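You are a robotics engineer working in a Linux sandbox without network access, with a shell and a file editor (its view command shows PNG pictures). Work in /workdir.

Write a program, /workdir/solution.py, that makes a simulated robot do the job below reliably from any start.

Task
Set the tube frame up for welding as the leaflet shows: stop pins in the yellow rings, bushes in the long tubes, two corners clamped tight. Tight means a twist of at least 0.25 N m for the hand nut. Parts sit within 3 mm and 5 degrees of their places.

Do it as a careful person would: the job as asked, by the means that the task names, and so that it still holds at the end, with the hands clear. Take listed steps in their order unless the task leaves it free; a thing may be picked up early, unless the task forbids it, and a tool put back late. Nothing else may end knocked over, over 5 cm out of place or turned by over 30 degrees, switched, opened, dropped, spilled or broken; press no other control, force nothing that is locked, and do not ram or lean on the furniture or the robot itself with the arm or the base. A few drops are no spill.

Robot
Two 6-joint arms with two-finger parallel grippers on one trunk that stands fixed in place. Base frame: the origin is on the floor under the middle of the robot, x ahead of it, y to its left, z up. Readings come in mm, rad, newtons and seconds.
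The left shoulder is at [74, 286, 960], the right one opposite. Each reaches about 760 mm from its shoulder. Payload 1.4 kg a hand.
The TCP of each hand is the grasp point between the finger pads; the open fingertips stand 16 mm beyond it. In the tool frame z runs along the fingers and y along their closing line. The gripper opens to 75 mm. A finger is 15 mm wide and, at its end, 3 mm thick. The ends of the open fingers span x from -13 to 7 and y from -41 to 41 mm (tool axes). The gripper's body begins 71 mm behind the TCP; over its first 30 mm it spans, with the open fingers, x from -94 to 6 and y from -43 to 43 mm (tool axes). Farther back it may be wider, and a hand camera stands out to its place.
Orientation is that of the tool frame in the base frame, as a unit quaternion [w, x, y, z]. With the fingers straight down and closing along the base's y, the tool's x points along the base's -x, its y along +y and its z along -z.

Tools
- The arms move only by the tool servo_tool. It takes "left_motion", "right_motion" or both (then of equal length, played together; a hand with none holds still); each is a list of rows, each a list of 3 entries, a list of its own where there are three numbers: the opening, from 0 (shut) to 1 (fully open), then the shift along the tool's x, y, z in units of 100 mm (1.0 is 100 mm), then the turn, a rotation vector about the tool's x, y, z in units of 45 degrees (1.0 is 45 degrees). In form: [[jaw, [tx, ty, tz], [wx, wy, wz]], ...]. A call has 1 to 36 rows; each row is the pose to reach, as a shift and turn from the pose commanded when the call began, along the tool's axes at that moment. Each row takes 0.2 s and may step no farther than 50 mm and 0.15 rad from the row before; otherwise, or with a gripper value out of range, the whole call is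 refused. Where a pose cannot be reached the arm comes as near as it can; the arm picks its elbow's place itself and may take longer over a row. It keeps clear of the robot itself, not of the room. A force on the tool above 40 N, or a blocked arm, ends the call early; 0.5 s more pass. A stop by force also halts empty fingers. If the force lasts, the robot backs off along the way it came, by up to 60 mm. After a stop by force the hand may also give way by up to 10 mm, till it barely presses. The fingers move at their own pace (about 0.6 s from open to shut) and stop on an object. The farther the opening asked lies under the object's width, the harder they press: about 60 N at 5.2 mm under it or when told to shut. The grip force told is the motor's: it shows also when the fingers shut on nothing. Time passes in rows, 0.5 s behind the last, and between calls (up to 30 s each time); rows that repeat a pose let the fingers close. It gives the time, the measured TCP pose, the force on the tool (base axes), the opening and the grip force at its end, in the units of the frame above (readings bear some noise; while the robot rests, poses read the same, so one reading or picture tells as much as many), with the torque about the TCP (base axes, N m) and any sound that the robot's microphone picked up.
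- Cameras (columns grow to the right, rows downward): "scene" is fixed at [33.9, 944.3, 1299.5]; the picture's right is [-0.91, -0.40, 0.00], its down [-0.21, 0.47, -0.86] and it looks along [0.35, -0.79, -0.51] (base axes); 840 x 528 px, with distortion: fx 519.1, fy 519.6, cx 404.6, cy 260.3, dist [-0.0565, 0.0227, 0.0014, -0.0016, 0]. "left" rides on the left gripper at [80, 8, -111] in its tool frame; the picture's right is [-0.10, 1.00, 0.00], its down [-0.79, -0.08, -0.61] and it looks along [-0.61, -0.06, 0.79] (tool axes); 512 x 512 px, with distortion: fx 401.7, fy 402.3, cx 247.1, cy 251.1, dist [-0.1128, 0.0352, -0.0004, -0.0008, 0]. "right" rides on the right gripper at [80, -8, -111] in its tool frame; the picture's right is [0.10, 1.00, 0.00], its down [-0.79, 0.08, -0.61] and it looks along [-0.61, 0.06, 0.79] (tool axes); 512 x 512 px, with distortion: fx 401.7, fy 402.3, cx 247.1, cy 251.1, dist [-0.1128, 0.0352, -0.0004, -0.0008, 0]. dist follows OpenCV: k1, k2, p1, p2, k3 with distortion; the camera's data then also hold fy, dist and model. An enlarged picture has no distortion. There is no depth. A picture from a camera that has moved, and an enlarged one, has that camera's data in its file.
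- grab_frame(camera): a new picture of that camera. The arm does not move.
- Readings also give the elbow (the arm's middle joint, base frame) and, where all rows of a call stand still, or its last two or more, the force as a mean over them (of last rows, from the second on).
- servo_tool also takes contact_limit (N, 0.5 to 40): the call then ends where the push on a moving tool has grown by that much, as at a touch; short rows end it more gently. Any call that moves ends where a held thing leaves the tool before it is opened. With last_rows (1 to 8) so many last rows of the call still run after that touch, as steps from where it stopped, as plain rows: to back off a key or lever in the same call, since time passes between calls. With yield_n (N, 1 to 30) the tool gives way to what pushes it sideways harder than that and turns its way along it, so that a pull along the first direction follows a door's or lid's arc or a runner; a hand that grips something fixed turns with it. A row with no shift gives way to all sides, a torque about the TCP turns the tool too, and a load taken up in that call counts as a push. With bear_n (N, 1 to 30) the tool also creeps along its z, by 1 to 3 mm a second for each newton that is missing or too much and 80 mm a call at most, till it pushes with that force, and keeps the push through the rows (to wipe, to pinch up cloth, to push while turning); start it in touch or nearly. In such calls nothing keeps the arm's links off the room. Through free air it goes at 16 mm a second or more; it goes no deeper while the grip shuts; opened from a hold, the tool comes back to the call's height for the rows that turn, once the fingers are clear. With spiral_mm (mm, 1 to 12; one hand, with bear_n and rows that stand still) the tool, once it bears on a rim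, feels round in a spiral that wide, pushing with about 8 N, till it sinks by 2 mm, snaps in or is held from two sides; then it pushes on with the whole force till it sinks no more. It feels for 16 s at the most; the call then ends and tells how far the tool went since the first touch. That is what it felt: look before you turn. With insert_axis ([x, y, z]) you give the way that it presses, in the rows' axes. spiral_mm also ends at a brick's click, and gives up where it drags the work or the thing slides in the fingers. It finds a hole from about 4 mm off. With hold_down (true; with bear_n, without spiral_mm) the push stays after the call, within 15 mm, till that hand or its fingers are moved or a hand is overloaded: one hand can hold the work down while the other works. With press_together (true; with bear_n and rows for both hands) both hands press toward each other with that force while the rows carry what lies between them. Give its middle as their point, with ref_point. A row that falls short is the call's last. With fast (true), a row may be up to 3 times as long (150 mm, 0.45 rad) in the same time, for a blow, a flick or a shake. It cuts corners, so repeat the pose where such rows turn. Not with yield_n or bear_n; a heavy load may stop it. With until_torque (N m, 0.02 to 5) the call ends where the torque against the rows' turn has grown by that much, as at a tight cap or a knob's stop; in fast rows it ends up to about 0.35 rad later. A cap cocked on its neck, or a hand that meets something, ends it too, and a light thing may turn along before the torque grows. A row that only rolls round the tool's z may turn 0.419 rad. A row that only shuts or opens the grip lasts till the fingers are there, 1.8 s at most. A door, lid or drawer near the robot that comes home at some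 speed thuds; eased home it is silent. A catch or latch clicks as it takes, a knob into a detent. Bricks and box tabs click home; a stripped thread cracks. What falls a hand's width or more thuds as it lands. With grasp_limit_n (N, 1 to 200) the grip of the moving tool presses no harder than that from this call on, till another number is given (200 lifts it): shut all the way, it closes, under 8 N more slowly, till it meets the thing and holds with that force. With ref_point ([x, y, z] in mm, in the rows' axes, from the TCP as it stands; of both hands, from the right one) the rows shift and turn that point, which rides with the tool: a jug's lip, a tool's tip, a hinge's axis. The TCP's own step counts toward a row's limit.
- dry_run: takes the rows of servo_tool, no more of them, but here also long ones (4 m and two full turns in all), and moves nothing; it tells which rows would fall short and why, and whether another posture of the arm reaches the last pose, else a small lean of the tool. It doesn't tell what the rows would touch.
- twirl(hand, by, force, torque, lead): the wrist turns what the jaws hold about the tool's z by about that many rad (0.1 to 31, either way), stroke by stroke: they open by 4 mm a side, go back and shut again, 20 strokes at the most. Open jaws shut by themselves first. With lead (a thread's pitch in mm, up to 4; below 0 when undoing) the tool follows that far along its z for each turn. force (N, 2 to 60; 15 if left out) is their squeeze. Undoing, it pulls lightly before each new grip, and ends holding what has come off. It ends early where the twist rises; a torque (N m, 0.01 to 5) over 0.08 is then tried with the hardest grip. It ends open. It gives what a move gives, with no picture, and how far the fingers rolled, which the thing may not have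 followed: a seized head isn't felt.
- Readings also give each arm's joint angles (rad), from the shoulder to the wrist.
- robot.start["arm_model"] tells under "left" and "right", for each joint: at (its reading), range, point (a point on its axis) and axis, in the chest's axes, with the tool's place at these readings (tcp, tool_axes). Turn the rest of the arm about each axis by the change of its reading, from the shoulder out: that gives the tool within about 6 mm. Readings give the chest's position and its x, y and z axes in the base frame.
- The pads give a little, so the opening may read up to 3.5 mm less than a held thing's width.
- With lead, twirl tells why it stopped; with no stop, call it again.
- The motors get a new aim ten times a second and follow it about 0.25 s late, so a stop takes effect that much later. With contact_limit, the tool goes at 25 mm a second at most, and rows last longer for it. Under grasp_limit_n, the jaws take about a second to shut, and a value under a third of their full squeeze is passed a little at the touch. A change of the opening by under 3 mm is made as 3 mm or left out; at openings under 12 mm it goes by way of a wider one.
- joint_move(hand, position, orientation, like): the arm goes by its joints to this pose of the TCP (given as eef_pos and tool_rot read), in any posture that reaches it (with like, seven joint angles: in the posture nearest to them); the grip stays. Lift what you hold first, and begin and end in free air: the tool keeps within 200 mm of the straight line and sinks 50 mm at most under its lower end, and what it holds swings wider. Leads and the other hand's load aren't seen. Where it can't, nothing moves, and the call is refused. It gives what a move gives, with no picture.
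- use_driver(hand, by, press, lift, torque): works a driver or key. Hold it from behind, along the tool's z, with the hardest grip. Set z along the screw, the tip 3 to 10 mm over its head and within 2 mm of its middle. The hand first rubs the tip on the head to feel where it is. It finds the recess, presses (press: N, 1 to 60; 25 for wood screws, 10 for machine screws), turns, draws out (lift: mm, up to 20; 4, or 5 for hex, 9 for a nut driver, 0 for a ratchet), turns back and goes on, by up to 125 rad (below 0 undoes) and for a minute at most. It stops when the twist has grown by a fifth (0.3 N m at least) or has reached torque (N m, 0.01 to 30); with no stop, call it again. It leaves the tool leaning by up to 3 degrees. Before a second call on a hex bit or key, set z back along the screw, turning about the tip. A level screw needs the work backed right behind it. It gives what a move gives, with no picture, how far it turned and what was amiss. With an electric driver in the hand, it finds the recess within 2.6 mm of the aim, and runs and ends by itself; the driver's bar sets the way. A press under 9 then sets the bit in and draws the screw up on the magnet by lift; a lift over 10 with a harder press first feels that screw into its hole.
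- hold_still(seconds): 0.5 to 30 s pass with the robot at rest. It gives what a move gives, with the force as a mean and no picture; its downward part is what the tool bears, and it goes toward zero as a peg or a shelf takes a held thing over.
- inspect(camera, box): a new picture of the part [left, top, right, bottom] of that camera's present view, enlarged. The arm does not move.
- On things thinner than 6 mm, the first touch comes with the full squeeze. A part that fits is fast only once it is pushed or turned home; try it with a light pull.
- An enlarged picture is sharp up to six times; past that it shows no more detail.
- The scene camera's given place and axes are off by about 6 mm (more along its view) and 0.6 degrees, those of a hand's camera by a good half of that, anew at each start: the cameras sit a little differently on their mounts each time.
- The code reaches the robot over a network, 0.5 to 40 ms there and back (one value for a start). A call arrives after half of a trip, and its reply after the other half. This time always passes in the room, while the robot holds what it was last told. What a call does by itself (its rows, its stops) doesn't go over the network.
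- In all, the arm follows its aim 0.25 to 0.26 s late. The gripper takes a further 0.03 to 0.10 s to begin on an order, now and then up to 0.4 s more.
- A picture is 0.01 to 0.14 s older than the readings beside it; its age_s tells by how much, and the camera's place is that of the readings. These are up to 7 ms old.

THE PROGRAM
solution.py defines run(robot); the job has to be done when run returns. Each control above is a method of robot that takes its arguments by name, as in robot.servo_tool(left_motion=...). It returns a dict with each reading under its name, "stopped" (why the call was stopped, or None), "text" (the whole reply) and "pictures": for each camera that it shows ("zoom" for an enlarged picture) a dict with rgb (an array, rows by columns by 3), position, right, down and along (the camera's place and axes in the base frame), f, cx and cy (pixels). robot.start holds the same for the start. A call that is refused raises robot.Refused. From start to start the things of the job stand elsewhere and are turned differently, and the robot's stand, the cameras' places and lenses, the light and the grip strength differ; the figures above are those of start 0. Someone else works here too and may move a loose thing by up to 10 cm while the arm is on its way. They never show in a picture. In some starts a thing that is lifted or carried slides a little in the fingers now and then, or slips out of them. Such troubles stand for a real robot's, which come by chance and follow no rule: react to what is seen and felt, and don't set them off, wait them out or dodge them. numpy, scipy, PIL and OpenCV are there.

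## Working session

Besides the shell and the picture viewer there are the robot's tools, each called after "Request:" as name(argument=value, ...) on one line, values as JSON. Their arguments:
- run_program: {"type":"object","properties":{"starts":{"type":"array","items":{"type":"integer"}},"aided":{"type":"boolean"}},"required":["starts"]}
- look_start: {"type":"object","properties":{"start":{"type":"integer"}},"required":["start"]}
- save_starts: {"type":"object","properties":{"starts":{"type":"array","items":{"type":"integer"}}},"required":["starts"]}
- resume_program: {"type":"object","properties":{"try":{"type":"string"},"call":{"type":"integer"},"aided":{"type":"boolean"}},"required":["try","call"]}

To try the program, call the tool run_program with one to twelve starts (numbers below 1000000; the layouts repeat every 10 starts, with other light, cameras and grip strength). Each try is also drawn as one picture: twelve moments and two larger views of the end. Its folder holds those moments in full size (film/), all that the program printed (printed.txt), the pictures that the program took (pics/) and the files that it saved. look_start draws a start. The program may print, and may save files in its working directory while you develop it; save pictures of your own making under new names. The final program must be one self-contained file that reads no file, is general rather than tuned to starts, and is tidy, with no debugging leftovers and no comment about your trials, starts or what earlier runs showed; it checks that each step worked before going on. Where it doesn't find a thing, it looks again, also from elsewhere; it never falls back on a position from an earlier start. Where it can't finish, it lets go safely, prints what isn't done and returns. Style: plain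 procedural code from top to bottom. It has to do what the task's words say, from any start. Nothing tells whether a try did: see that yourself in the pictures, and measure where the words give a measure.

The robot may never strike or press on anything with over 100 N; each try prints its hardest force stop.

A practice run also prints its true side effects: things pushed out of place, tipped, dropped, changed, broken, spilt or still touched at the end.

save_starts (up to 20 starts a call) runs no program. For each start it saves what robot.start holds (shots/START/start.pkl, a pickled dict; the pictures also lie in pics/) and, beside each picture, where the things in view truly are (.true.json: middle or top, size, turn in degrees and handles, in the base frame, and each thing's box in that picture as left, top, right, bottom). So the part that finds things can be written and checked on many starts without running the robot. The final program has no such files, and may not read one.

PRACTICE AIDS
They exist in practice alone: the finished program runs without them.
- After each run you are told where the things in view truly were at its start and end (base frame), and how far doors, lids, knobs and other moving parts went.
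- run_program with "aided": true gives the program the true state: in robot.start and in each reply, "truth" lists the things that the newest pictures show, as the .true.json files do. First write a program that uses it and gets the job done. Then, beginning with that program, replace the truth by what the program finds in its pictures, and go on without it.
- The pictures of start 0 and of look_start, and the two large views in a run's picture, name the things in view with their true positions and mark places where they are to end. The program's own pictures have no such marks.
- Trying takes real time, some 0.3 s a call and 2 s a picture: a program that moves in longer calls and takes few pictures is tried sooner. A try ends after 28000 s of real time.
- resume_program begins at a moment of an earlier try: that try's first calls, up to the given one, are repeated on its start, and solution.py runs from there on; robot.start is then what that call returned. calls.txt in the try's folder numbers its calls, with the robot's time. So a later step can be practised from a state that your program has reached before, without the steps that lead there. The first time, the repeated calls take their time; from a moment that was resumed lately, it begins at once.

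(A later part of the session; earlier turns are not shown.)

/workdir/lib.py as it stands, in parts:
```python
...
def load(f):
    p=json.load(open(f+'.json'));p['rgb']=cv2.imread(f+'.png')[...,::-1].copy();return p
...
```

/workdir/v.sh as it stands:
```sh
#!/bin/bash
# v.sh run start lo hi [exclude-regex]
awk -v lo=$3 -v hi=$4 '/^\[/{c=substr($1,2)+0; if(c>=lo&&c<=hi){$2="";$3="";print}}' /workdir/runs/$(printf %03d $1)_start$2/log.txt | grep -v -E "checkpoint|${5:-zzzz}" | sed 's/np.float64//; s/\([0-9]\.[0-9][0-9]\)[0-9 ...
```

```bash
cd /workdir; cat src/p4_fit.py; sed -n 1,52p src/p5_search.py; sed -n 80,230p src/p5_search.py
```

```text
# ---------------------------------------------------------------- heights of the scene

CORNER, CELLS = np.array([-450.0, -800.0]), (1600, 950)


def part(kind, T, **more):
    return dict(kind=kind, T=T, placed=False, **more)


def solids_of(thing):
    return [carry(thing['T'], solid) for solid in SHAPES[thing['kind']]['solids']]


def raise_to(heights, solid):
    corners = np.round((solid[:, :2] - CORNER) * 16).astype(np.int32)
    cv2.fillConvexPoly(heights, cv2.convexHull(corners), float(solid[:, 2].max()), shift=4)


def height_map(things, without=()):
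    """The height of whatever stands at each square millimetre."""
    solids = [box((-127.5, 127.5), (-177.5, 177.5), (0,))] + [circle(5, STUD_TOP) + stud for stud in STUDS]
    solids.append(carry(STATE['floor'], box((-200, 172), (-400, 400), (842,))))
    for thing in things:
        if not any(thing is other for other in without):
            solids += solids_of(thing) + [carry(thing['T'], extra) for extra in SHAPES[thing['kind']].get('extras', [])]
    heights = np.full(CELLS, TABLE, np.float32)
    for solid in sorted(solids, key=lambda solid: solid[:, 2].max()):
        raise_to(heights, solid)
    return heights


def height_at(heights, points):
    cells = (points[..., :2] - CORNER + 0.5).astype(int)
    return heights[cells[..., 1].clip(0, CELLS[0] - 1), cells[..., 0].clip(0, CELLS[1] - 1)]


# ---------------------------------------------------------------- finding parts by their outlines

def spread_along(view, loop, spacing):
    """Points at even steps in the picture round a closed loop, and the way the loop runs at each."""
    loop = np.vstack([loop, loop[:1]])
    runs = np.diff(pixels(view, loop), axis=0)
    ends = np.r_[0, np.cumsum(length(runs) + 1e-6)]
    at = np.linspace(0, ends[-1], int(np.clip(ends[-1] / spacing, 10, 160)), endpoint=False) + 0.01
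    points = np.stack([np.interp(at, ends, column) for column in loop.T], 1)
    runs = runs[np.searchsorted(ends, at).clip(1, len(runs)) - 1]
    return points, np.stack([runs[:, 1], -runs[:, 0]], 1) / (length(runs)[:, None] + 1e-9)


def in_sight(view, points, heights):
    towards = view['camera'][:3, 3] - points
    sight = points + np.multiply.outer(np.arange(2, 80, 3), towards / length(towards)[..., None])
    return (sight[..., 2] > height_at(heights, sight) - 0.5).all(0)


def outline(view, kind, T, heights=None):
    """Points on the part's edges as the view shows them, their outward normals and the tint that falls there."""
    shape = SHAPES[kind]
    spacing = max(2.5, view['K'][0, 0] * 2.0 / length(T[:3, 3] - view['camera'][:3, 3]))
    found = []
    solids = [carry(T, solid) for solid in shape.get('seen', shape['solids'])]
    flats = [pixels(view, solid).astype(np.float32) for solid in solids]
    orders = [cv2.convexHull(flat, returnPoints=False)[:, 0] for flat in flats]
    for index, (solid, order) in enumerate(zip(solids, orders)):
        points, normals = spread_along(view, solid[order], spacing)
        beside, keep = pixels(view, points) + normals, np.ones(len(points), bool)
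        for other in range(len(solids)):
            if other != index:
                corners = flats[other][orders[other]]
                runs, to = np.roll(corners, -1, 0) - corners, beside[:, None] - corners
                keep &= (runs[:, 0] * to[..., 1] - runs[:, 1] * to[..., 0] < 0).any(1)
        found.append((points[keep], normals[keep], np.tile(shape['tint'], (keep.sum(), 1))))
    for loop, normal in shape['faces']:
        towards = view['camera'][:3, 3] - carry(T, loop).mean(0)
        if towards @ T[:3, :3] @ normal > 0.1 * length(towards):
            points, normals = spread_along(view, carry(T, loop), spacing)
            found.append((points, -normals, np.tile(BRIGHT * shape['tint'].any(), (len(points), 1))))
    points, normals, tints = (np.vstack(column) for column in zip(*found))
    keep = visible(view, pixels(view, points)) & ((points - view['camera'][:3, 3]) @ view['camera'][:3, 2] > 30)
    if heights is not None:
        keep &= in_sight(view, points, heights)
    return points[keep], normals[keep], tints[keep], keep.mean()


def fall(steps, tints):
    """Colour steps as drops of their tints; where the tint is nil, a step of any kind counts."""
    return np.where(tints.any(-1), (steps * tints).sum(-1), length(steps) / 3 ** 0.5)


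def contrast(view, uv, normals, tints, gap):
    """How clear an edge of the right kind and direction lies at each point: about 1 for a clear one."""
    inner, outer = colours_at(view, uv - gap * normals), colours_at(view, uv + gap * normals)
    drop, light = fall(inner - outer, tints), (inner + outer) @ BRIGHT / 2
    if tints.any():
        return np.clip(drop / (0.26 * light + 3), -0.5, 1)
    runs = gap * normals[:, ::-1] * [1, -1]
    along = fall(colours_at(view, uv - runs) - colours_at(view, uv + runs), tints)
    noise = view['grain'] + 0.01 * light + 0.1
    return np.clip((1.15 * drop ** 2 - 1.8 * along ** 2) / (drop ** 2 + noise ** 2), -0.4, 1.1)


def match(view, kind, T, heights=None):
    """The share of the outline that lies on sharp edges in the view, and the share of it that the view can show."""
    points, normals, tints, shown = outline(view, kind, T, heights)
    if len(points) < 8:
        return 0.0, 0.0
    return float(np.mean(contrast(view, pixels(view, points), normals, tints, 1.3))), shown


def edge_misses(view, kind, T, nudges, reach, heights):
    """Per outline point: how it moves with each nudge of the part, how far off the nearest edge lies within the
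    reach, and the weight of that."""
    points, normals, tints, _ = outline(view, kind, T, heights)
    if len(points) < 8:
        return np.zeros((0, len(nudges) + 2))
    uv, offsets = pixels(view, points), np.linspace(-reach, reach, 21)
    colours = colours_at(view, uv[:, None] + normals[:, None] * offsets[:, None], cv2.INTER_CUBIC)
    falls = fall(-np.gradient(colours, offsets, axis=1), tints[:, None])
    miss, slope = steepest(falls, offsets, 1 - 0.5 * (offsets / reach) ** 2)
    trust = np.clip(slope / (0.05 * colours.mean((1, 2)) + 1), 0, 1) ** 2 * min(1, 30 / len(points)) / 0.1
    return np.c_[((pixels(view, carry(nudges, points)) - uv) * normals).sum(-1).T, miss, trust]


def refine(views, kind, T, frame, spread, heights=None, reaches=(5, 3, 2, 2)):
    """Fit the outline to the edges. spread gives the doubt of T along and about the axes of frame."""
    spread, step, start = np.array(spread, float), np.zeros(6), inverse(frame) @ T
    for reach in reaches:
        nudges = frame @ pose_of((step + 0.01 * np.eye(6)) * spread) @ start @ inverse(T)
        rows = np.vstack([edge_misses(view, kind, T, nudges, reach, heights) for view in views])
        effect, miss, trust, change = rows[:, :6] / 0.01, rows[:, 6], rows[:, 7], np.zeros(6)
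        for scale in np.array([1, 0.5, 0.3, 0.2, 0.2]) * reach:
            weight = trust / (1 + ((miss - effect @ change) / scale) ** 2) ** 2
            change = np.linalg.solve((effect.T * weight) @ effect + np.eye(6), effect.T @ (weight * miss) - step)
        step = step + change
        T = frame @ pose_of(step * spread) @ start
    return T


BEARERS = ('rack', 'long tube', 'short tube')


def radius_of(kind):
    return length(np.vstack(SHAPES[kind]['solids'])[:, :2]).max()


def best_views(views, kind, T, heights, count=3):
    views = [view for view in views if length(view['camera'][:3, 3] - T[:3, 3]) < 700
             and abs(pixels(view, T[None, :3, 3]) - 280).max() < 400]
    worth = np.array([outline(view, kind, T, heights)[3] / length(view['camera'][:3, 3] - T[:3, 3]) ** 2
                      for view in views])
    return [views[index] for index in np.argsort(-worth)[:count] if worth[index] > 0.12 * worth.max()]


def slide(views, kind, T, offsets, step, heights):
    """The best of the poses that the offsets make of T, and how well it fits all the views."""
    total, count = np.zeros(len(offsets)), 10.0
    for view in views:
        points, normals, tints, _ = outline(view, kind, T, heights)
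        if len(points):
            every = slice(None, None, 1 + len(points) // 70)
            uv = pixels(view, points[every] + offsets[:, None])
            gap = max(1.5, 0.8 * step * view['K'][0, 0] / length(view['camera'][:3, 3] - T[:3, 3]))
            total += (contrast(view, uv, normals[every], tints[every], gap) * visible(view, uv)).sum(1)
            count += uv.shape[1]
    return total.max() / count, shift(offsets[total.argmax()]) @ T


def square(radius, step, first=X, second=Y):
    line = np.arange(-round(radius / step), round(radius / step) + 1) * step
    return (line[:, None, None] * first + line[:, None] * second).reshape(-1, 3)


def doubt_of(kind, T, across, height):
    """The spread for a part that rests on something and may be shifted and turned on it."""
    round_part = SHAPES[kind]['period'] == 0 and abs(T[2, 2]) > 0.9
    return [across, across, height, 1e-4, 1e-4, 1e-4 if round_part else 3 / radius_of(kind)]


def spot_again(view, thing):
    """Like locate for one close view, which may be a flat one: there a wrong height looks like a long way off."""
    kind, T, heights = thing['kind'], thing['T'], height_map(STATE['things'], [thing])
    ray = unit(T[:3, 3] - view['camera'][:3, 3])
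    across = unit(np.cross(ray, Z))
    up = np.cross(across, ray)
    T = slide([view], kind, T, square(8, 2, across, up * [1, 1, 0.3] / (up ** 2 @ [1, 1, 0.3])), 2, heights)[1]
    T = refine([view], kind, T, shift(T[:3, 3]), doubt_of(kind, T, 2, 1.1), heights)
    return match(view, kind, T, heights)[0], T


def ends_fit(views, thing):


def ways_to_rest(kind, spot, yaw, support):
    """Guesses for a part seen at the spot; yaw is known for long parts only. Rare ways have a malus."""
    shape, guesses = SHAPES[kind], []
    rests = shape['rests'] + [(0, shape['rests'][0][1] - shape['shank'])] if 'shank' in shape and support > TABLE \
        else shape['rests']
    for roll, middle in rests:
        if radius_of(kind) > 40:
            yaws = yaw + np.add.outer([0, np.pi][:shape['period'] // 180], np.array([-4, 0, 4]) / radius_of(kind))
        else:
            yaws = np.arange(0, max(shape['period'], 1) if roll % 180 == 0 else 360, 15) * DEG
        bonus = 0 if roll == 0 or ('shank' in shape and roll < 180) else -0.08
        guesses += [(bonus, shift([*spot[:2], support + middle]) @ spin(Z, angle) @ spin(X, roll * DEG))
                    for angle in yaws.ravel()]
    return guesses


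def likeness(rgb, seen, kind):
    """How much each cell of a top view, 3 mm wide, looks like the part."""
    shape, grey = SHAPES[kind], rgb @ BRIGHT
    hue, colourful, _ = cv2.split(cv2.cvtColor(np.maximum(rgb, 1), cv2.COLOR_RGB2HSV))
    if shape['hue'] is not None:
        return np.exp(-(((hue - shape['hue'] + 180) % 360 - 180) / 14) ** 2) * np.clip(colourful * 5 - 1.5, 0, 1)
    kernel = cv2.getStructuringElement(cv2.MORPH_ELLIPSE, (17, 17))
    if kind == 'pin':
        ground = cv2.morphologyEx((grey * seen).astype(np.float32), cv2.MORPH_CLOSE, kernel)
        return np.clip((1 - grey / (ground + 1) - 0.1) / 0.3, 0, 1) * np.clip(4 - colourful * 7, 0, 1)
    ground = cv2.morphologyEx(np.where(seen, grey, 255).astype(np.float32), cv2.MORPH_OPEN, kernel)
    return np.clip((grey / (ground + 1) - 1.05) / 0.25, 0, 1) * np.clip(3 - colourful * 7, 0, 1)


def likely_spots(views, kind, heights, near, within):
    """Places whose look from above resembles the part, the best first, as (spot, yaw, support)."""
    xs, ys = np.arange(-270, 420, 3.0), np.arange(-690, 690, 3.0)
    cells = np.stack(np.broadcast_arrays(xs, ys[:, None], 0.0), -1)
    size, long_part, peaks = int(radius_of(kind) / 3) + 6, radius_of(kind) > 40, []
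    cover = height_at(heights, cells)
    level = height_at(height_map([thing for thing in STATE['things'] if thing['kind'] in BEARERS]), cells)
    for support in (TABLE, 0.0, 25.0):
        fit_to_bear = (abs(level - support) < 6) & (cover < level + 2) & (length(cells[..., :2] - near[:2]) < within)
        if not fit_to_bear.any():
            continue
        top = support + (24 if 'shank' in SHAPES[kind] else 2 * SHAPES[kind]['rests'][0][1])
        total, weight = np.zeros(cells.shape[:2]), 0.02
        for view in views:
            uv, ray = pixels(view, cells + top * Z), view['camera'][:3, 3] - cells - top * Z
            seen = visible(view, uv) & (length(ray) < 700)
            if seen.any():
                worth = seen * (300 / length(ray)) ** 3
                total, weight = total + worth * likeness(colours_at(view, uv), seen, kind), weight + worth
        picture = (total / weight).astype(np.float32)
        yaws = np.arange(0, np.pi, 5 / radius_of(kind)) if long_part else np.zeros(1)
        answers = []
        for yaw in yaws:
            stencil = np.zeros((2 * size + 1,) * 2, np.float32)
            corners = carry(spin(Z, yaw), np.vstack(SHAPES[kind]['solids']))[:, :2] / 3 + size
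            cv2.fillConvexPoly(stencil, cv2.convexHull(np.round(corners).astype(np.int32)), 1)
            rim = cv2.dilate(stencil, np.ones((9, 9))) - cv2.dilate(stencil, np.ones((3, 3)))
            stencil = stencil / stencil.sum() - 0.7 * rim / rim.sum()
            if kind == 'washer':
                stencil[size - 1:size + 2, size - 1:size + 2] -= 0.5 / 9
            answers.append(cv2.filter2D(picture, -1, stencil))
        answer = np.max(answers, 0) * fit_to_bear
        answer[(cells[..., 0] < -215) | (abs(cells[..., 1]) > 620)] *= 0.4
        for _ in range(80):
            row, column = np.unravel_index(answer.argmax(), answer.shape)
            spot, worth = cells[row, column], answer[row, column]
            if worth < 0.1:
                break
            peaks.append((worth, spot, yaws[np.argmax([a[row, column] for a in answers])], level[row, column]))
            answer[max(0, row - 6):row + 7, max(0, column - 6):column + 7] = 0
    return [peak[1:] for peak in sorted(peaks, key=lambda peak: -peak[0])]


def discover(views, kind, wanted, near, within, sure):
    """Add up to the wanted number of clear finds of this kind to the things. Gives the doubtful ones, best first.
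    A find counts for less at a place that a close look has shown to be empty."""
    things, finds, doubtful = STATE['things'], [], []
    heights = height_map(things)
    for spot, yaw, support in likely_spots(views, kind, heights, near, within)[:70 if kind == 'pin' else 20]:
        if height_at(heights, spot) > support + 8:
            continue
        score, T = locate(views, kind, ways_to_rest(kind, spot, yaw, support), 21, heights)
        score -= 0.08 * sum(length(place - T[:3, 3]) < 14 for place in STATE['empty'])
        thing = part(kind, T, score=score)
        sunk = height_at(heights, T[:3, 3]) - np.vstack(solids_of(thing))[:, 2].min()
        if score < 0.55 or not -4 < sunk < 4 + SHAPES[kind].get('shank', 0) * (support > TABLE and T[2, 2] > 0.9):
            continue
        if score < sure:
            finds.append(thing)
            continue
        things.append(thing)
        heights, wanted = height_map(things), wanted - 1
        if not wanted:
            return []
    for thing in sorted(finds, key=lambda thing: -thing['score']):
        beneath = height_at(height_map(things + doubtful), carry(thing['T'], 0.7 * part_points(kind)))
        if np.median(beneath) < thing['T'][2, 3] + (5 if 'shank' in SHAPES[kind] else 2):
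            doubtful.append(thing)
    return doubtful


def mitre_misfits(views, tube, following, slides, heights):
    """For each pair of slides of two tubes along their lengths: how badly that fits the dark gap at their corner."""
    ends = [carry(one['T'], SHAPES[one['kind']]['solids'][0][corners]).mean(0)
            for one, corners in ((tube, [0, 3]), (following, [1, 2]))]
    across = unit((tube['T'] + following['T'])[:3, 0])
    first, second = slides[:, None] / 2 ** 0.5, (ends[1] - ends[0]) @ across + slides / 2 ** 0.5
    offsets, misfits = np.arange(-11, 11.1, 0.25), 2 * (first - second).clip(0) ** 2
    points = ends[0] + np.outer(offsets, across) + np.outer(np.arange(-11, 12, 2), np.cross(Z, across))[:, None]
    for view in views:
        uv, blur = pixels(view, points), 1.3 * length(view['camera'][:3, 3] - ends[0]) / view['K'][0, 0]
        rows = (visible(view, uv) & in_sight(view, points, heights))[:, 16:-16].all(1)
        if rows.sum() > 2:
            grey = np.median(colours_at(view, uv[rows]) @ BRIGHT, 0)
            dark = 1 - grey / cv2.morphologyEx(grey[None], cv2.MORPH_CLOSE, np.ones((1, 41), np.uint8))[0]
            opens, closes = (np.tanh((offsets - edge[..., None]) / blur) for edge in (first, second))
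            gap = (opens - closes).clip(0) / 2
            depth = np.clip(gap @ dark / ((gap ** 2).sum(-1) + 1e-9), 0.45, 0.9)
            misfits = misfits + ((dark - depth[..., None] * gap)[..., 12:-12] ** 2).sum(-1) / blur
    return misfits


def fit_mitres(views, tubes):
    """In the closed frame a tube's end looks like its neighbour's, so the four are slid to fit the gaps together."""
    tubes = sorted(tubes, key=lambda tube: -yaw_of(tube['T']))
    for tube in tubes:
        tube['T'] = tube['T'] @ shift(inverse(tube['T'])[0, 3] * X)
    slides, heights = np.arange(-7.5, 7.6, 0.3), height_map(STATE['things'], tubes)
    a, b, c, d = (np.float32(mitre_misfits(views, tube, following, slides, heights) + 0.001 * slides ** 2)
                  for tube, following in zip(tubes, tubes[1:] + tubes[:1]))
    totals = a[:, :, None, None] + b[:, :, None] + c + d.T[:, None, None]
    for tube, index in zip(tubes, np.unravel_index(totals.argmin(), totals.shape)):
        tube['T'] = tube['T'] @ shift(slides[index] * X)


def find_leaflet(views):
    T = shift([220, 0, TABLE + 6])
    views = best_views(views, 'leaflet', T, None, 6)
    for radius, step, yaws in ((130, 12, np.arange(-28, 29, 4)), (12, 3, np.arange(-3, 4))):
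        score, T = max((slide(views, 'leaflet', T @ spin(Z, yaw * DEG), square(radius, step), step, None)
                        for yaw in yaws), key=lambda found: found[0])
    return [part('leaflet', T, score=score)] if score > 0.4 else []
```

```bash
cd /workdir; cat src/p6_plan.py
```

```text
# ---------------------------------------------------------------- choosing grasps

# Width between the fingers, height of the fingertips in the part's frame, and places along the part.
GRIPS = {'pin': (24, 2.0, [0]), 'bush': (24, 6.5, [0]), 'washer': (26, -3.0, [0]), 'nut': (38.5, -7.0, [0]),
         'bar': (22, -4.5, [0, 15, -15, 32, -32]), 'short tube': (25, -8.5, [0, 15, -15, 30, -30]),
         'long tube': (25, -8.5, [0, 15, -15, 30, -30, 50, -50, 70, -70])}
# From roomy to tight: how far each finger opens, the margin kept round it, and the cost.
ROOMS = [(8, 7, 0.0), (5, 4, 0.5), (3, 2, 2.0)]
HOLES = {'washer': 10.4, 'bar': 11.2, 'long tube': 16}
PAD, TIP = 10 * Z, 14 * Z
BODY = np.vstack([box(np.linspace(-95, 8, 7), np.linspace(-43, 43, 6), (-70, -93)),
                  box((30, 55), (-12, 12), (-118,)), box((79, 103), (-20, 0, 20), (-113, -137))]
                 + [circle(32, z, 8) - 44 * X for z in (-120, -150, -180)])


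def finger_section(z):
    return [np.interp(-z, -FINGER[:, 0], FINGER[:, column]) for column in (1, 2)]


def finger_points(width, gap):
    """Points on the fingers round a part of this width, out to where they stand when each is open by the gap."""
    rows = []
    for z in (16, 12, 8, 1, -6, -14, -23, -32, -43, -55, -68):
        back, thick = finger_section(z)
        sides = np.linspace(1, gap + thick, int((gap + thick) / 12) + 2) + width / 2
        rows.append(box(np.linspace(back, 7, int((7 - back) / 12) + 2), np.r_[sides, -sides], (z,)))
    return np.vstack(rows)


def span_of(kind):
    """For long parts, the distance from the middle at which a wrong turn is reckoned."""
    return 0.45 * radius_of(kind) if radius_of(kind) > 40 else 0


def is_lying(kind, T):
    """Whether the part is a round one that lies on its side."""
    return not span_of(kind) and abs(T[2, 2]) < 0.9


def part_points(kind):
    """Points all over the part's surface."""
    corners = np.vstack(SHAPES[kind]['solids'])
    if len(corners) > 8:
        return corners[::4]
    return np.linspace(corners[corners[:, 0] > 0], corners[corners[:, 0] > 0] * [-1, 1, 1], 25).reshape(-1, 3)


def widen(heights, margin):
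    return cv2.dilate(heights, cv2.getStructuringElement(cv2.MORPH_ELLIPSE, (2 * margin + 1,) * 2))


def overlap(heights, tools, points, margins):
    """How far each tool pose has to rise for the points to keep their margins above the heights."""
    points = carry(tools, points)
    return (height_at(heights, points) + margins - points[..., 2]).max(-1)


def surroundings(without=()):
    heights = height_map(STATE['things'], without)
    return {margin: widen(heights, margin) for margin in (0, 2, 4, 7, 12)}


def room_for(tools, width, maps):
    """For each tool pose the first of ROOMS that the hand has there, or their number for none."""
    rooms = np.full(len(tools), len(ROOMS))
    for index, (gap, margin, _) in list(enumerate(ROOMS))[::-1]:
        tried = np.flatnonzero(rooms == index + 1)
        fingers = finger_points(width, gap)
        clear = overlap(maps[margin], tools[tried], fingers, 1 + (16 - fingers[:, 2]) * margin / 100) < 0
        clear &= overlap(maps[12 if margin > 2 else 7], tools[tried], BODY, 2 + margin) < 0
        rooms[tried[clear]] = index
    return rooms


def rough_grasps(kind):
    """Grasps of a round part that lies on its side, aslant or end to end. They turn it in the fingers by an unknown
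    amount, so they serve only to fetch it to a handier place."""
    lying, head = spin(X, SHAPES[kind]['rests'][1][0] * DEG), {'pin': 8, 'bush': 12, 'nut': 4}[kind]
    leans = [-35, -28, -20, -10, 5, 20, 30, 36, 42, 48, 54]
    for degrees, lean in itertools.product([0, 22, 45, 68, 112, 135, 158], leans):
        for yaw in np.array([degrees, degrees + 180]) * DEG:
            tool = downward(carry(lying, [head * np.sin(yaw) ** 2 * Z])[0] * [1, 1, 0], yaw, lean * DEG) @ shift(-PAD)
            width = 2 * abs(carry(inverse(tool) @ lying, part_points(kind))[:, 1]).max()
            yield inverse(lying) @ tool, 1 + np.sin(2 * yaw) ** 2, 4 * round(width / 4), True


@functools.lru_cache(None)
def grasps_of(kind, rough=False):
    """Tool poses in the part's frame, with what each costs, its width and whether it is a rough one."""
    width, lowest, places = GRIPS[kind]
    leans = np.r_[-180:-145:10, -145:-30:5, -30:35:10, 35:57:3, 60:125:10, 125:150:5, 150:180:10]
    leans = leans if kind in ('pin', 'bush', 'nut') else leans[abs(leans) < 60]
    pad = np.array([-2 if kind == 'nut' else 0, 0, 10])
    tips = np.array([(7, 0, 16), (-5, 0, 16), (-13, 0, 9), (-20, 0, 1)]) - pad
    grasps = list(rough_grasps(kind)) if rough and kind != 'washer' else []
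    for yaw, place, lean in itertools.product([0, np.pi][:1 + ('tube' in kind)], places, leans * DEG):
        slope = np.clip(lean, -0.8, 0.8)
        depth = (tips @ [np.sin(slope), 0, np.cos(slope)]).max()
        grasps.append((downward([place, 0, lowest + depth], yaw, lean) @ shift(-pad),
                       (place / 30) ** 2 + 0.3 * ('shank' in SHAPES[kind] and lean < 0.1), width, False))
    return np.array(grasps, [('tool', float, (4, 4)), ('cost', float), ('width', float), ('rough', bool)])


def stances(kind, T, may_roll=True):
    """Poses in which the part may be taken from T or left there, and what each costs."""
    period = SHAPES[kind]['period']
    if period < 180:
        return T @ spin(Z, np.arange(0, 360, 10) * DEG), np.zeros(36)
    rolls = np.array([0, 6, -6, 12, -12, 18, -18, 24, -24][:9 if may_roll else 1])
    edges = -np.c_[0 * rolls, np.sign(rolls) * GRIPS[kind][0] / 2, 0 * rolls + SHAPES[kind]['rests'][0][1]]
    rolled = shift(edges) @ spin(X, rolls * DEG) @ shift(-edges)
    poses = (T @ spin(Z, np.arange(0, 360, period) * DEG))[:, None] @ rolled
    return poses.reshape(-1, 4, 4), np.tile(abs(rolls) / 7, len(poses))


def strokes_from(free):
    """For poses at steps of 10 degrees round a circle: how many degrees the hand can turn on clockwise from each."""
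    return 10 * np.cumprod([np.roll(free, steps, 0) for steps in range(20)], 0)[1:].sum(0)


def chances(kind, poses, costs, grasps, maps):
    """For each hand and grasp: the least cost of holding the part in one of the poses, that pose and the room."""
    tools = poses[:, None] @ grasps['tool']
    costs = costs[:, None] + (np.arccos(np.clip(-tools[..., 2, 2], -1, 1)) / (40 * DEG)) ** 2
    if is_lying(kind, poses[0]):
        costs = costs + (tools[..., 2, 1] / 0.25) ** 2
    tried = costs < 7
    tried[int(is_lying(kind, poses[0])):, grasps['rough']] = False
    totals, rooms = np.full((2,) + costs.shape, np.inf), np.full(costs.shape, len(ROOMS))
    for total, hand in zip(totals, SIDE):
        total[tried] = costs[tried] + np.maximum(strain(hand, tools[tried]), strain(hand, shift(45 * Z) @ tools[tried]))
    for width in set(grasps['width']):
        tried = np.isfinite(totals).any(0) & (grasps['width'] == width)
        if tried.any():
            rooms[tried] = room_for(tools[tried], width, maps)
    totals += np.array([cost for _, _, cost in ROOMS] + [np.inf])[rooms]
    if kind == 'nut' and poses[0, 2, 3] > STUD_TOP:
        strokes = np.array([strokes_from(np.isfinite(total)) for total in totals])
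        totals += np.where(strokes < 90, np.inf, (170 - strokes).clip(0) / 30)
    best = totals.argmin(1)
    return totals.min(1), poses[best], rooms[best, np.arange(len(grasps))]


def on_table(place, margin):
    """Whether the place lies within the margin of the rectangle in which things of the job have been seen."""
    return (STATE['table'][0] - margin < place).all() and (place < STATE['table'][1] + margin).all()


def resting_places(thing, maps):
    """Free places where the part can be put down on its way: plain holes, the plate's top and the table."""
    kind, shape, places = thing['kind'], SHAPES[thing['kind']], []
    rests, flat = shape['rests'][:1 if span_of(kind) or thing['T'][2, 2] > 0.9 else 2], -widen(-maps[0], 4)
    if 'shank' in shape:
        places = [shift(hole + (rests[0][1] - shape['shank']) * Z) for hole in GRID[~RINGED]
                  if height_at(maps[12], hole + circle(12, 0, 8)).max() < 1]
        rests = rests[1:]
    for (roll, middle), x, y in itertools.product(rests, range(-175, 176, 50), range(-475, 476, 50)):
        support = height_at(maps[0], np.array([x, y]))
        if support in (TABLE, 0) and on_table([x, y], 0):
            for yaw in range(0, 360 if roll else shape['period'] if span_of(kind) else 1, 30):
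                T = shift([x, y, support + middle]) @ spin(Z, yaw * DEG) @ spin(X, roll * DEG)
                points = carry(T, part_points(kind))
                if height_at(maps[12], points).max() <= support <= height_at(flat, points).min():
                    places.append(T)
    return places


def ways_to_take(kind, T, grasps, maps):
    """Like chances, for a part that lies at T. A standing nut's lobes have to face the pads in pairs."""
    poses, costs = stances(kind, T)
    if kind == 'nut':
        costs = costs + np.array([0, 1.5, np.inf, 0.5 if is_lying(kind, T) else np.inf, np.inf, 1.5] * 6)
    totals, poses, rooms = chances(kind, poses, 1.5 * costs, grasps, maps)
    return totals + grasps['cost'], poses, rooms


def plan_move(thing, goals, thorough):
    """The first move on the cheapest way of the part to one of the goals, or None. After setbacks the costs are
    shaken, so that another grasp gets its turn."""
    kind, maps = thing['kind'], surroundings([thing])
    grasps = grasps_of(kind, thorough and is_lying(kind, thing['T']))
    grasps = grasps[~grasps['rough'] | np.isfinite(ways_to_take(kind, thing['T'], grasps, maps)[0]).any(0)]
    take, taken, take_rooms = ways_to_take(kind, thing['T'], grasps, maps)
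    take = take + STATE['dice'].uniform(0, np.clip(STATE['setbacks'] - 1, 0, 7), take.shape)
    places = list(goals)
    options = [chances(kind, *stances(kind, T), grasps, maps) for T in places]
    leave = np.array([option[0] for option in options])
    if thorough and np.isfinite(take).any() and (take + leave).min() > 3.5:
        places += resting_places(thing, maps)
        options += [chances(kind, *stances(kind, T, False), grasps, maps) for T in places[len(goals):]]
        at = np.array([option[0] for option in options])
        leave = np.concatenate([leave, np.inf + at[len(goals):]])
        for _ in range(3):
            onward = 2.5 + (at + grasps['cost'] + leave.min(0)).min((1, 2))
            leave[len(goals):] = (at + onward[:, None, None])[len(goals):]
    detours = np.array([length(T[:3, 3] - thing['T'][:3, 3]) / 2000 for T in places])
    totals = take + leave + detours[:, None, None]
    place, side, grasp = np.unravel_index(totals.argmin(), totals.shape)
    if not np.isfinite(totals.min()):
        return None
    _, left, leave_rooms = options[place]
    return dict(thing=thing, cost=totals.min(), take=take[side, grasp], hand=list(SIDE)[side], grasp=grasps[grasp],
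                final=place < len(goals), place=places[place], taken=taken[side, grasp], left=left[side, grasp],
                gaps=[ROOMS[rooms[side, grasp]][0] for rooms in (take_rooms, leave_rooms)])


def plan_nudge(thing):
    """The grasp by which a long part on the plate is best slid into its place, or None."""
    kind, grasps = thing['kind'], grasps_of(thing['kind'])
    poses, costs = stances(kind, thing['T'])
    take, taken, rooms = chances(kind, poses, 4 * costs, grasps, surroundings([thing]))
    take = take + 0.1 * grasps['cost'] + 0.3 * np.array([[STATE[hand]['parked']] for hand in SIDE])
    side, grasp = np.unravel_index(take.argmin(), take.shape)
    if np.isfinite(take.min()):
        return dict(thing=thing, hand=list(SIDE)[side], grasp=grasps[grasp], taken=taken[side, grasp],
                    gaps=[ROOMS[rooms[side, grasp]][0]])


def slanted(angles):
    """Tool turns for rows of bearing, lean and roll."""
    return spin(Z, angles[..., 0]) @ spin(Y, np.pi - angles[..., 1]) @ spin(Z, angles[..., 2])


def finger_edges(angles, way, sections):
    """For each turn of the tool, how far points on its shut fingers lie along the way, to the left of it and up."""
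    edges = [box(np.linspace(back, 7, 4), (-thick, thick), (z,))
             for z, back, thick in zip(sections, *finger_section(np.array(sections)))]
    return np.moveaxis(carry(slanted(angles), np.vstack(edges)) @ np.c_[way, np.cross(Z, way), Z], -1, 0)


def hooked(angles, way, depth):
    """Places of the slanted tool at which its shut fingers reach the depth below the origin and stand just behind it,
    seen along the way; and the risk that they slip past, which is less where they bear broadly."""
    ahead, across, up = finger_edges(angles, way, range(16, -36, -3))
    ahead = np.where(up < up.min(1, keepdims=True) + depth, ahead, -99)
    weights = np.exp(ahead / 2) / np.exp(ahead / 2).sum(1, keepdims=True)
    middle = (weights * across).sum(1)
    breadth = (weights * abs(across - middle[:, None])).sum(1)
    return -np.c_[ahead.max(1) + 5, middle, up.min(1) + depth] @ [way, np.cross(Z, way), Z], np.exp(-breadth / 3)


def nested(angles, way, depth):
    """Like hooked, for fingers in a hole round the origin that is 3.6 times as wide as they reach into it. The risk
    is that of a shallow hold and of riding up its rim."""
    *flat, up = finger_edges(angles, way, np.arange(16, 6, -0.7))
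    below = up.min(1, keepdims=True) + depth - up
    flat = np.where(below > 0, flat, np.nan)
    middle = (np.nanmax(flat, 2) + np.nanmin(flat, 2)) / 2
    fits = np.nanmax(np.hypot(*(flat - middle[..., None])), 1) < 1.8 * depth - 0.7
    ramp = (np.nanmax(flat[0], 1) - np.where(below > 0.7 * depth, flat[0], -99).max(1)) / depth
    risk = np.where(fits, 2 * ramp + 25 / depth ** 2, np.inf)
    return -np.c_[middle.T, up.min(1) + depth] @ [way, np.cross(Z, way), Z], risk


def touch_costs(hand, tools, maps):
    costs = strain(hand, tools)
    tried = np.isfinite(costs)
    blocked = np.maximum(overlap(maps[2], tools[tried], finger_points(0, 0), -1.5),
                         overlap(maps[7], tools[tried], BODY, 8))
    costs[tried] += np.where(blocked > 0, np.inf, 0)
    return costs


def drawn(T, touch, way):
    """The poses of a part that is pushed along the way at a point of its edge: off its middle, it swings round like
    a cart. None if that point is straight behind a long part."""
    shares, arm = np.linspace(8 / length(way), 1, 12), (touch - T[:3, 3]) * [1, 1, 0]
    angle = np.arctan2(np.cross(way, arm)[2], way @ arm) * (length(arm) > 25)
    turned = 2 * np.arctan(np.tan(angle / 2) * np.exp(-shares * length(way) / (1.7 * length(arm) + 1))) - angle
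    if abs(angle) < 2.2 and abs(turned[-1]) < 50 * DEG:
        return shift(np.outer(shares, way)) @ about(touch, turned) @ T


def ease_of(kind, poses, maps):
    """What it costs to grasp the part after a push through these poses; None if it cannot be pushed there."""
    if np.ptp(height_at(maps[0], carry(poses, part_points(kind)))) < 2 and on_table(poses[-1, :2, 3], 20):
        return ways_to_take(kind, poses[-1], grasps_of(kind, is_lying(kind, poses[-1])), maps)[0].min()


def outlook(thing, maps):
    """A map of what it costs to push the part on, round all that is in the way, to where it can be grasped."""
    T, costs = thing['T'], np.full(CELLS, 99, np.float32)
    for pose in shift(square(280, 40)) @ T:
        ease = ease_of(thing['kind'], pose[None], maps)
        if ease is not None and ease < 10:
            cv2.circle(costs, (pose[:2, 3] - CORNER).astype(int).tolist(), 5, float(ease), -1)
    cells = np.dstack(np.meshgrid(np.arange(CELLS[1]), np.arange(CELLS[0]))) + CORNER
    far = np.min([length(cells - arm_base(hand, STATE[hand]['errors'])[:2, 3]) for hand in SIDE], 0)
    free = (maps[12] == height_at(maps[0], T[:3, 3])) & (maps[0] == maps[12])
    for _ in range(100):
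        costs = np.where(free, np.minimum(costs, 0.4 - widen(-costs, 5)), 99).astype(np.float32)
    return costs + (far - 660).clip(0) / 10


def pushes(thing, maps):
    """The free ways in which the part can be pushed over what it rests on. Gives for each direction and point of its
    edge, or its hole, the depths for the fingers, and the distances with what the push and a grasp after it cost."""
    kind, T, later = thing['kind'], thing['T'], outlook(thing, maps)
    surface, axis = carry(T, part_points(kind)), T[:3, 2] * is_lying(kind, T) + T[:3, 0] * bool(span_of(kind))
    deepest = min(np.ptp(surface[:, 2]), 24 if is_lying(kind, T) else 14)
    holds = [(hooked, along, {deepest, min(deepest, 8)}) for along in {0, 1.7 * span_of(kind), -1.7 * span_of(kind)}]
    holds += [(nested, 0, [HOLES[kind] / 3.6])] if kind in HOLES and abs(T[2, 2]) > 0.9 else []
    for (hold, along, depths), degrees in itertools.product(holds, range(0, 360, 10)):
        way, ends, costs = spin(Z, degrees * DEG)[:3, 0], {}, []
        middle = T[:3, 3] + (along + 8 * is_lying(kind, T)) * axis
        behind = ((middle - surface) @ way)[abs((surface - middle) @ np.cross(Z, way)) < 13].max() * (hold is hooked)
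        touch = np.r_[(middle - behind * way)[:2], surface[:, 2].max()]
        for distance in (25, 45, 65, 90, 120):
            poses = drawn(T, touch, distance * way)
            ease = None if poses is None else ease_of(kind, poses, maps)
            if ease is None:
                break
            costs.append(min(ease, 5 + height_at(later, poses[-1, :3, 3])))
            been = sum(length(start - poses[-1, :3, 3]) < 18 for start, _, _ in STATE['drags'])
            ends[distance] = 0.7 * costs[-1] + 0.3 * (costs[-2] if distance > 25 else costs[-1] + 3) + distance / 90 \
                + 0.5 * (along != 0) + 2 * been + 5 * abs(axis @ way * np.cross(axis, way)[2]) * (hold is hooked)
        for depth in depths if ends else []:
            failed = sum(length(start - T[:3, 3]) < 12 and (way @ former > 0.8) + 0.5 * (depth == deep)
                         for start, former, deep in STATE['drags'])
            yield hold, way, touch, depth, {distance: cost + 2 * failed + (deepest - depth) / 8 * (hold is hooked)
                                            for distance, cost in ends.items()}


def plan_drag(thing):
    """How to hook the shut fingers behind a part that cannot be grasped, or into its hole, and draw it to a better
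    place; or None. The hand may come more upright on the way."""
    T, maps, whole, best = thing['T'], surroundings([thing]), surroundings(), dict(cost=np.inf)
    every = box(range(0, 360, 10), range(0, 76, 5), range(-120, 121, 15)) * DEG
    shares = np.linspace(0, 1, 4)[:, None, None]
    options = sorted(pushes(thing, maps), key=lambda option: min(option[-1].values()))
    for hand in SIDE:
        angles = every[np.isfinite(strain(hand, shift(T[:3, 3] + 30 * Z) @ slanted(every)))]
        for hold, way, touch, depth, ends in options if len(angles) else []:
            if min(ends.values()) > best['cost']:
                break
            places, risk = hold(angles, way, depth)
            tools = shift(touch + places) @ slanted(angles)
            costs = angles[:, 1] ** 2 + risk + touch_costs(hand, tools, whole if hold is hooked else maps) \
                + strain(hand, shift(35 * Z) @ tools)
            some = np.repeat(np.argsort(costs)[:min(40, np.isfinite(costs).sum())], 2)
            rising = np.resize([0, 0.3 * DEG * (hold is hooked)], len(some))
            for distance in ends if len(some) else []:
                tips = carry(tools[some], [TIP])[:, 0] + shares * (distance + 7) * way
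                strokes = shift(tips) @ slanted(angles[some] - shares * np.outer(rising * distance, Y)) @ shift(-TIP)
                totals = ends[distance] + costs[some] + 0.5 * (rising > 0) \
                    + touch_costs(hand, shift(2 * Z) @ strokes[1:], maps).mean(0)
                if totals.min() < best['cost']:
                    best = dict(thing=thing, cost=totals.min(), hand=hand, stroke=strokes[:, totals.argmin()],
                                touch=touch, way=distance * way, depth=depth,
                                borne=hold is nested or touch[2] - depth < height_at(maps[0], touch) + 2)
                    best.update(ease=ends[distance], angles=angles[some[totals.argmin()]] / DEG)  # DBG
    return best if best['cost'] < np.inf else None
```

```bash
cd /workdir; for d in runs/0{19,20,21,22,23,24}_start*; do [ -f $d/log.txt ] && grep -H -E "MISHAP" $d/log.txt | grep -v -E "not where it should be" | sed -E 's/runs\///; s/\/log.txt:\[([0-9]+) [^]]*\]/ \1/; s/MISHAP //' | cut -c1-90; done | grep -i -E "stopped|left the|slip" | head -70
```

```text
020_start40 307 the right arm stopped: stopped in row 8 (right hand): the held thing left 
020_start47 576 the right arm stopped: stopped in row 25 (right hand): the force on the to
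020_start49 110 the right arm stopped: stopped in row 7 (right hand): the held thing left 
022_start50 211 the right arm stopped: stopped in row 7 (right hand): the held thing left 
022_start50 229 the right arm stopped: stopped in row 8 (right hand): the held thing left 
022_start50 315 the right arm stopped: stopped in row 10 (right hand): the held thing left
023_start63 287 the left arm stopped: stopped in row 8 (left hand): the held thing left th
023_start63 624 the right arm stopped: stopped in row 9 (right hand): the held thing left 
023_start67 1110 the left arm stopped: stopped in row 5 (left hand): the held thing left t
023_start69 281 the right arm stopped: stopped in row 9 (right hand): the held thing left 
024_start73 354 the left arm stopped: stopped in row 7 (left hand): the held thing left th
024_start75 128 the right arm stopped: stopped in row 7 (right hand): the held thing left 
024_start76 488 the left arm stopped: stopped in row 3 (left hand): the held thing left th
024_start76 792 the right arm stopped: stopped in row 15 (right hand): the held thing left
024_start77 321 the right arm stopped: stopped in row 8 (right hand): the held thing left 
024_start77 342 the right arm stopped: stopped in row 18 (right hand): the held thing left
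024_start78 189 the right arm stopped: stopped in row 7 (right hand): the held thing left 
```

```bash
cd /workdir; python3 - <<'E'
import json
d=json.load(open('shots/0/pics/000_scene.true.json'))
print({k:(v if k!='things' else len(v)) for k,v in d.items()})
for t in d['things']:
    if 'tube' in t['name'] or 'bar' in t['name']: print(t)
E
ls runs/024_start77 | head -30; grep -n -i "tube" runs/024_start77/*.txt | grep -v log.txt | cut -c1-400 | head; cat r.py | head -40
```

```text
{'time_s': 0.0, 'things': 16}
{'name': 'long tube', 'centre': [477.0, 293.0, 752.0], 'size': [274.0, 25.0, 25.0], 'yaw': 0.0, 'tilt': 0, 'foot_top_z': [740.0, 765.0], 'box': [268, 279, 396, 328]}
{'name': 'long tube', 'centre': [587.0, 356.0, 752.0], 'size': [274.0, 25.0, 25.0], 'yaw': 5.0, 'tilt': 0, 'foot_top_z': [740.0, 765.0], 'box': [197, 285, 326, 330]}
{'name': 'short tube', 'centre': [377.0, 566.0, 752.0], 'size': [174.0, 25.0, 25.0], 'yaw': -14.0, 'tilt': 0, 'foot_top_z': [740.0, 765.0], 'box': [246, 387, 336, 462]}
{'name': 'short tube', 'centre': [575.0, 445.0, 752.0], 'size': [174.0, 25.0, 25.0], 'yaw': -11.0, 'tilt': 0, 'foot_top_z': [740.0, 765.0], 'box': [197, 311, 270, 362]}
{'name': 'clamp bar', 'centre': [490.0, -158.0, 747.0], 'size': [100.0, 22.0, 14.0], 'yaw': -106.0, 'tilt': 0, 'foot_top_z': [740.0, 754.0], 'box': [400, 200, 430, 215]}
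calls.txt
film
film.png
log.pkl
log.txt
pics
printed.txt
solution.py
state_0084.pkl
state_0106.pkl
state_0126.pkl
state_0145.pkl
state_0167.pkl
state_0189.pkl
state_0208.pkl
state_0229.pkl
state_0261.pkl
state_0287.pkl
state_0308.pkl
state_0332.pkl
state_0355.pkl
state_0388.pkl
state_0433.pkl
state_0440.pkl
state_0456.pkl
state_0476.pkl
state_0497.pkl
state_0534.pkl
state_0552.pkl
state_0576.pkl

def _run(robot):
    resume(robot, '/workdir/runs/020_start46/state_0521.pkl', 521)
    STATE['table'] = STATE['table'][:, 0].min(0), STATE['table'][:, 0].max(0)
    STATE.update(rounds=dict.fromkeys(ALLOWED, 0), trued=dict.fromkeys(ALLOWED, False))
    ALLOWED['bar'] = 0.5
    for i in range(3):
        true_up('bar')
    measure_frame()
```

```bash
cd /workdir; cat src/p1_arm.py; ./v.sh 24 77 312 360 'trim|sight|shove|settled' 200; ./v.sh 24 76 484 505 'trim|sight|shove|settled' 200;  ./v.sh 23 63 618 640 'trim|sight|shove|settled' 200
```

```text
# ---------------------------------------------------------------- the arm's model

SIDE = {'left': 1, 'right': -1}
LOWEST = np.array([-2.58, -1.535, 0.26, -1.535, 0.035, -2.059])
HIGHEST = np.array([2.58, 2.059, 3.054, 1.535, 3.106, 2.059])
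UPPER_ARM, FOREARM, ELBOW_CRANK = 264.0, np.hypot(245, 60), np.arctan2(60, 245)
STIFFNESS = np.array([80e3, 80e3, 80e3, 10e3, 10e3, 10e3])
FRICTION_LAG = np.array([0.2, 0.7, 0.38, 0.25, 0.38, 0.33]) * DEG
MOUNT = {'left': pose_of(np.array([80, 8, -111, -0.4962, -0.5473, 1.6018])),
         'right': pose_of(np.array([80, -8, -111, -0.5333, -0.4835, 1.4155]))}
# Rows: joint offsets, sag per N m, play along the drive, play under weight, camera mount, shoulder.
ERROR_MEAN = np.array([[0, .8, 0, 1.4, 0, 0], [0, .05, -.02, .44, .11, 0], [-.18, -.05, -.02, -.02, -.05, -.02],
                       [0, 0, 0, .1, .16, 0], [0, 0, 0, 0, 0, 0], [0, 0, 0, 0, -.9, 0]]) * DEG
ERROR_SPREAD = np.array([[.01, .8, .8, 3, 1.5, 4], [0, .05, .05, .25, .2, 0], [.08, .06, .05, .05, .05, .05],
                         [0, 0, 0, .15, .15, 0], [2.2 / DEG, 2.2 / DEG, 4.5 / DEG, .3, .3, .3],
                         [30 / DEG, 30 / DEG, 30 / DEG, .3, .35, 8]]) * DEG


def shoulder(hand):
    return shift([60, 300 * SIDE[hand], 960])


def chain(q):
    """The frames behind the joints 2 to 5, and the tool's, seen from the shoulder."""
    upper = spin(Z, q[..., 0]) @ shift([20, 0, 0]) @ spin(Y, q[..., 1])
    fore = upper @ shift([0, 0, UPPER_ARM]) @ spin(Y, q[..., 2] - np.pi / 2)
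    pitch = fore @ shift([245, 0, 60]) @ spin(Y, q[..., 3] - np.pi / 2)
    wrist = pitch @ shift([0, 0, -74]) @ spin(X, np.pi / 2 - q[..., 4])
    return upper, fore, pitch, wrist, wrist @ spin(Z, -q[..., 5]) @ spin(Y, np.pi) @ shift([44, 0, 166.3])


def unchain(T):
    """Joint angles for tool poses seen from the shoulder; beyond reach the elbow comes out straight."""
    x, y, z = T[..., :3, 0], T[..., :3, 1], T[..., :3, 2]
    wrist = T[..., :3, 3] - 44 * x - 166.3 * z
    q1 = np.arctan2(wrist[..., 1], wrist[..., 0])
    c, s = np.cos(q1), np.sin(q1)
    pitch = np.arctan2(z[..., 0] * c + z[..., 1] * s, -z[..., 2])
    q5 = np.arccos(np.clip(z[..., 1] * c - z[..., 0] * s, -1, 1))
    axis = np.stack([np.cos(pitch) * c, np.cos(pitch) * s, np.sin(pitch)], -1)
    q6 = np.arctan2((y * axis).sum(-1), -(x * axis).sum(-1))
    out, up = length(wrist[..., :2]) - 20 - 74 * np.sin(pitch), wrist[..., 2] + 74 * np.cos(pitch)
    bend = np.arccos(np.clip((out ** 2 + up ** 2 - UPPER_ARM ** 2 - FOREARM ** 2) / (2 * UPPER_ARM * FOREARM), -1, 1))
    q2 = np.arctan2(out, up) - np.arctan2(FOREARM * np.sin(bend), UPPER_ARM + FOREARM * np.cos(bend))
    q3 = bend + ELBOW_CRANK
    return np.stack([q1, q2, q3, np.pi - pitch - q2 - q3, q5, q6], -1)


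def weight_torques(q):
    """What the arm's own weight puts on each joint, less its usual value, in N m."""
    frames = chain(q)
    a, b, c, d, _ = (T[..., :3, 3] for T in frames)
    masses = [(1, (a + b) / 2, 1.0), (2, b, 0.5), (2, (b + c) / 2, 0.7), (3, c, 0.4), (4, d, 0.4),
              (4, d + 70 * frames[4][..., :3, 2], 0.7)]
    torques = np.zeros(q.shape) - [0, 10, 4.7, 0, 0, 0]
    for joint, T in enumerate(frames[:4], 1):
        axis = T[..., :3, 1] if joint < 4 else -T[..., :3, 0]
        for link, middle, kg in masses:
            if link >= joint:
                torques[..., joint] += (np.cross(middle - T[..., :3, 3], -9.81e-3 * kg * Z) * axis).sum(-1)
    return torques


def joint_errors(errors, torques, drive):
    return errors[0] + errors[1] * torques + errors[2] * drive + errors[3] * np.tanh(torques / 0.1)


def arm_base(hand, errors):
    return STATE['floor'] @ shoulder(hand) @ pose_of(errors[5])


def true_tool(hand, q, drive=0.0):
    """Where the tool truly is when the motors read q; drive is the way each motor last pushed."""
    errors = STATE[hand]['errors']
    return arm_base(hand, errors) @ chain(q + joint_errors(errors, weight_torques(q), drive))[-1]


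def joints_for(hand, T, drive=0.0):
    errors = STATE[hand]['errors']
    q = unchain(inverse(arm_base(hand, errors)) @ T)
    return q - joint_errors(errors, weight_torques(q - errors[0]), drive)


def within_range(q):
    """The nearest joint angles that may be commanded; a straight elbow would read as a great force."""
    return np.clip(q, np.maximum(LOWEST + 0.01, [-9, -9, ELBOW_CRANK + 0.22, -9, -9, -9]), HIGHEST - 0.01)


def crowding(hand, T):
    """By how much the hand's camera comes too near to the arm's own shoulder."""
    camera = T[..., :3, 3] + T[..., :3, :3] @ [95, 0, -125]
    return np.maximum(0, 100 - length(camera[..., :2] - arm_base(hand, STATE[hand]['errors'])[:2, 3]))


def strain(hand, T):
    """What a tool pose costs: nothing well within the joints' ranges, more towards their ends, infinite beyond."""
    errors = STATE[hand]['errors']
    q = unchain(inverse(arm_base(hand, errors)) @ T) - errors[0]
    slack = np.minimum(np.minimum(q - LOWEST, HIGHEST - q).min(-1), (q[..., 2] - ELBOW_CRANK - 0.16) / 2.5)
    return np.where((slack > 0.06) & (crowding(hand, T) == 0), (np.maximum(0, 0.22 - slack) / 0.12) ** 2, np.inf)


def slopes(q):
    """How the tool moves along and about its own axes with each joint."""
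    return step_of(inverse(chain(q)[-1]) @ chain(q + 1e-5 * np.eye(6))[-1]).T / 1e-5


def mount(hand):
    return MOUNT[hand] @ pose_of(STATE[hand]['errors'][4])


[313 seen long tube 1.09 [ 0. -0. -0.08] [ 2.64 -0.14 0.63]
[320 closed 24.8 [-0.76 -0.43 -0.3 0.74 -0.34 0.02]
[321 REPLY | stopped in row 8 (right hand): the held thing left the tool; the commanded pose is now the measured one
[321 MISHAP the right arm stopped: stopped in row 8 (right hand): the held thing left the tool; the commanded pose is now the measured one
[332 REVIEWED 3 {'long tube': 0} [('long tube', (0.98), array([-72., 321., -22.]), array([0., 0., 1.]))]
[332 MOVE long tube [-72.21 320.67 -21.5 ] [-75.3 0. ] right 0.2 [0/0>0/0 gaps [8, 8]]
[337 seen long tube 1.09 [ 0. -0. -0.17] [ 1.44 -0.24 0.21]
[340 closed 24.8 [-1.43 0.59 1.05 0.04 -0.08 0.02]
[342 REPLY | stopped in row 18 (right hand): the held thing left the tool; the commanded pose is now the measured one
[342 MISHAP the right arm stopped: stopped in row 18 (right hand): the held thing left the tool; the commanded pose is now the measured one
[355 REVIEWED 3 {'long tube': 0} [('long tube', (0.97), array([-62., 272., -22.]), array([ 0., -0., 1.]))]
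[355 MOVE long tube [-62.2 272.36 -21.5 ] [-75.3 0. ] right 0.4 [0/0>0/0 gaps [8, 8]]
[357 seen long tube 1.1 [-0. -0. -0.17] [0.69 0.68 0.53]
[486 closed 24.8 [-0.65 -1.53 -0.66 0.32 0.76 -0.08]
[488 REPLY | stopped in row 3 (left hand): the held thing left the tool; the commanded pose is now the measured one
[488 MISHAP the left arm stopped: stopped in row 3 (left hand): the held thing left the tool; the commanded pose is now the measured one
[499 REVIEWED 3 {'short tube': 0} [('short tube', (0.91), array([-22., 474., -22.]), array([-0., -0., 1.]))]
[499 MOVE short tube [-22. 473.81 -21.5 ] [ 0. 125.3] left 0.2 [0/0>0/0 gaps [8, 8]]
[501 seen short tube 1.08 [-0. -0. 0.06] [ 0.14 1.38 -0.46]
[619 seen bar 1.0 [ 0. -0. -0.06] [ 0.74 -1.14 -0.82]
[622 closed 21.7 [-1. 0.08 -1.13 0.25 0.29 0.29]
[624 REPLY | stopped in row 9 (right hand): the held thing left the tool; the commanded pose is now the measured one
[624 MISHAP the right arm stopped: stopped in row 9 (right hand): the held thing left the tool; the commanded pose is now the measured one
[636 REVIEWED 3 {'bar': 0} [('bar', (0.97), array([ -21., -227., -27.]), array([-0., -0., 1.]))]
[636 MOVE bar [ -21.27 -226.92 -27. ] [ 50. -100.] right 1.4 [20/0>20/0 gaps [8, 5]]
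[640 seen bar 1.0 [0. 0. 0.15] [ 0.12 0.19 -0.28]
```

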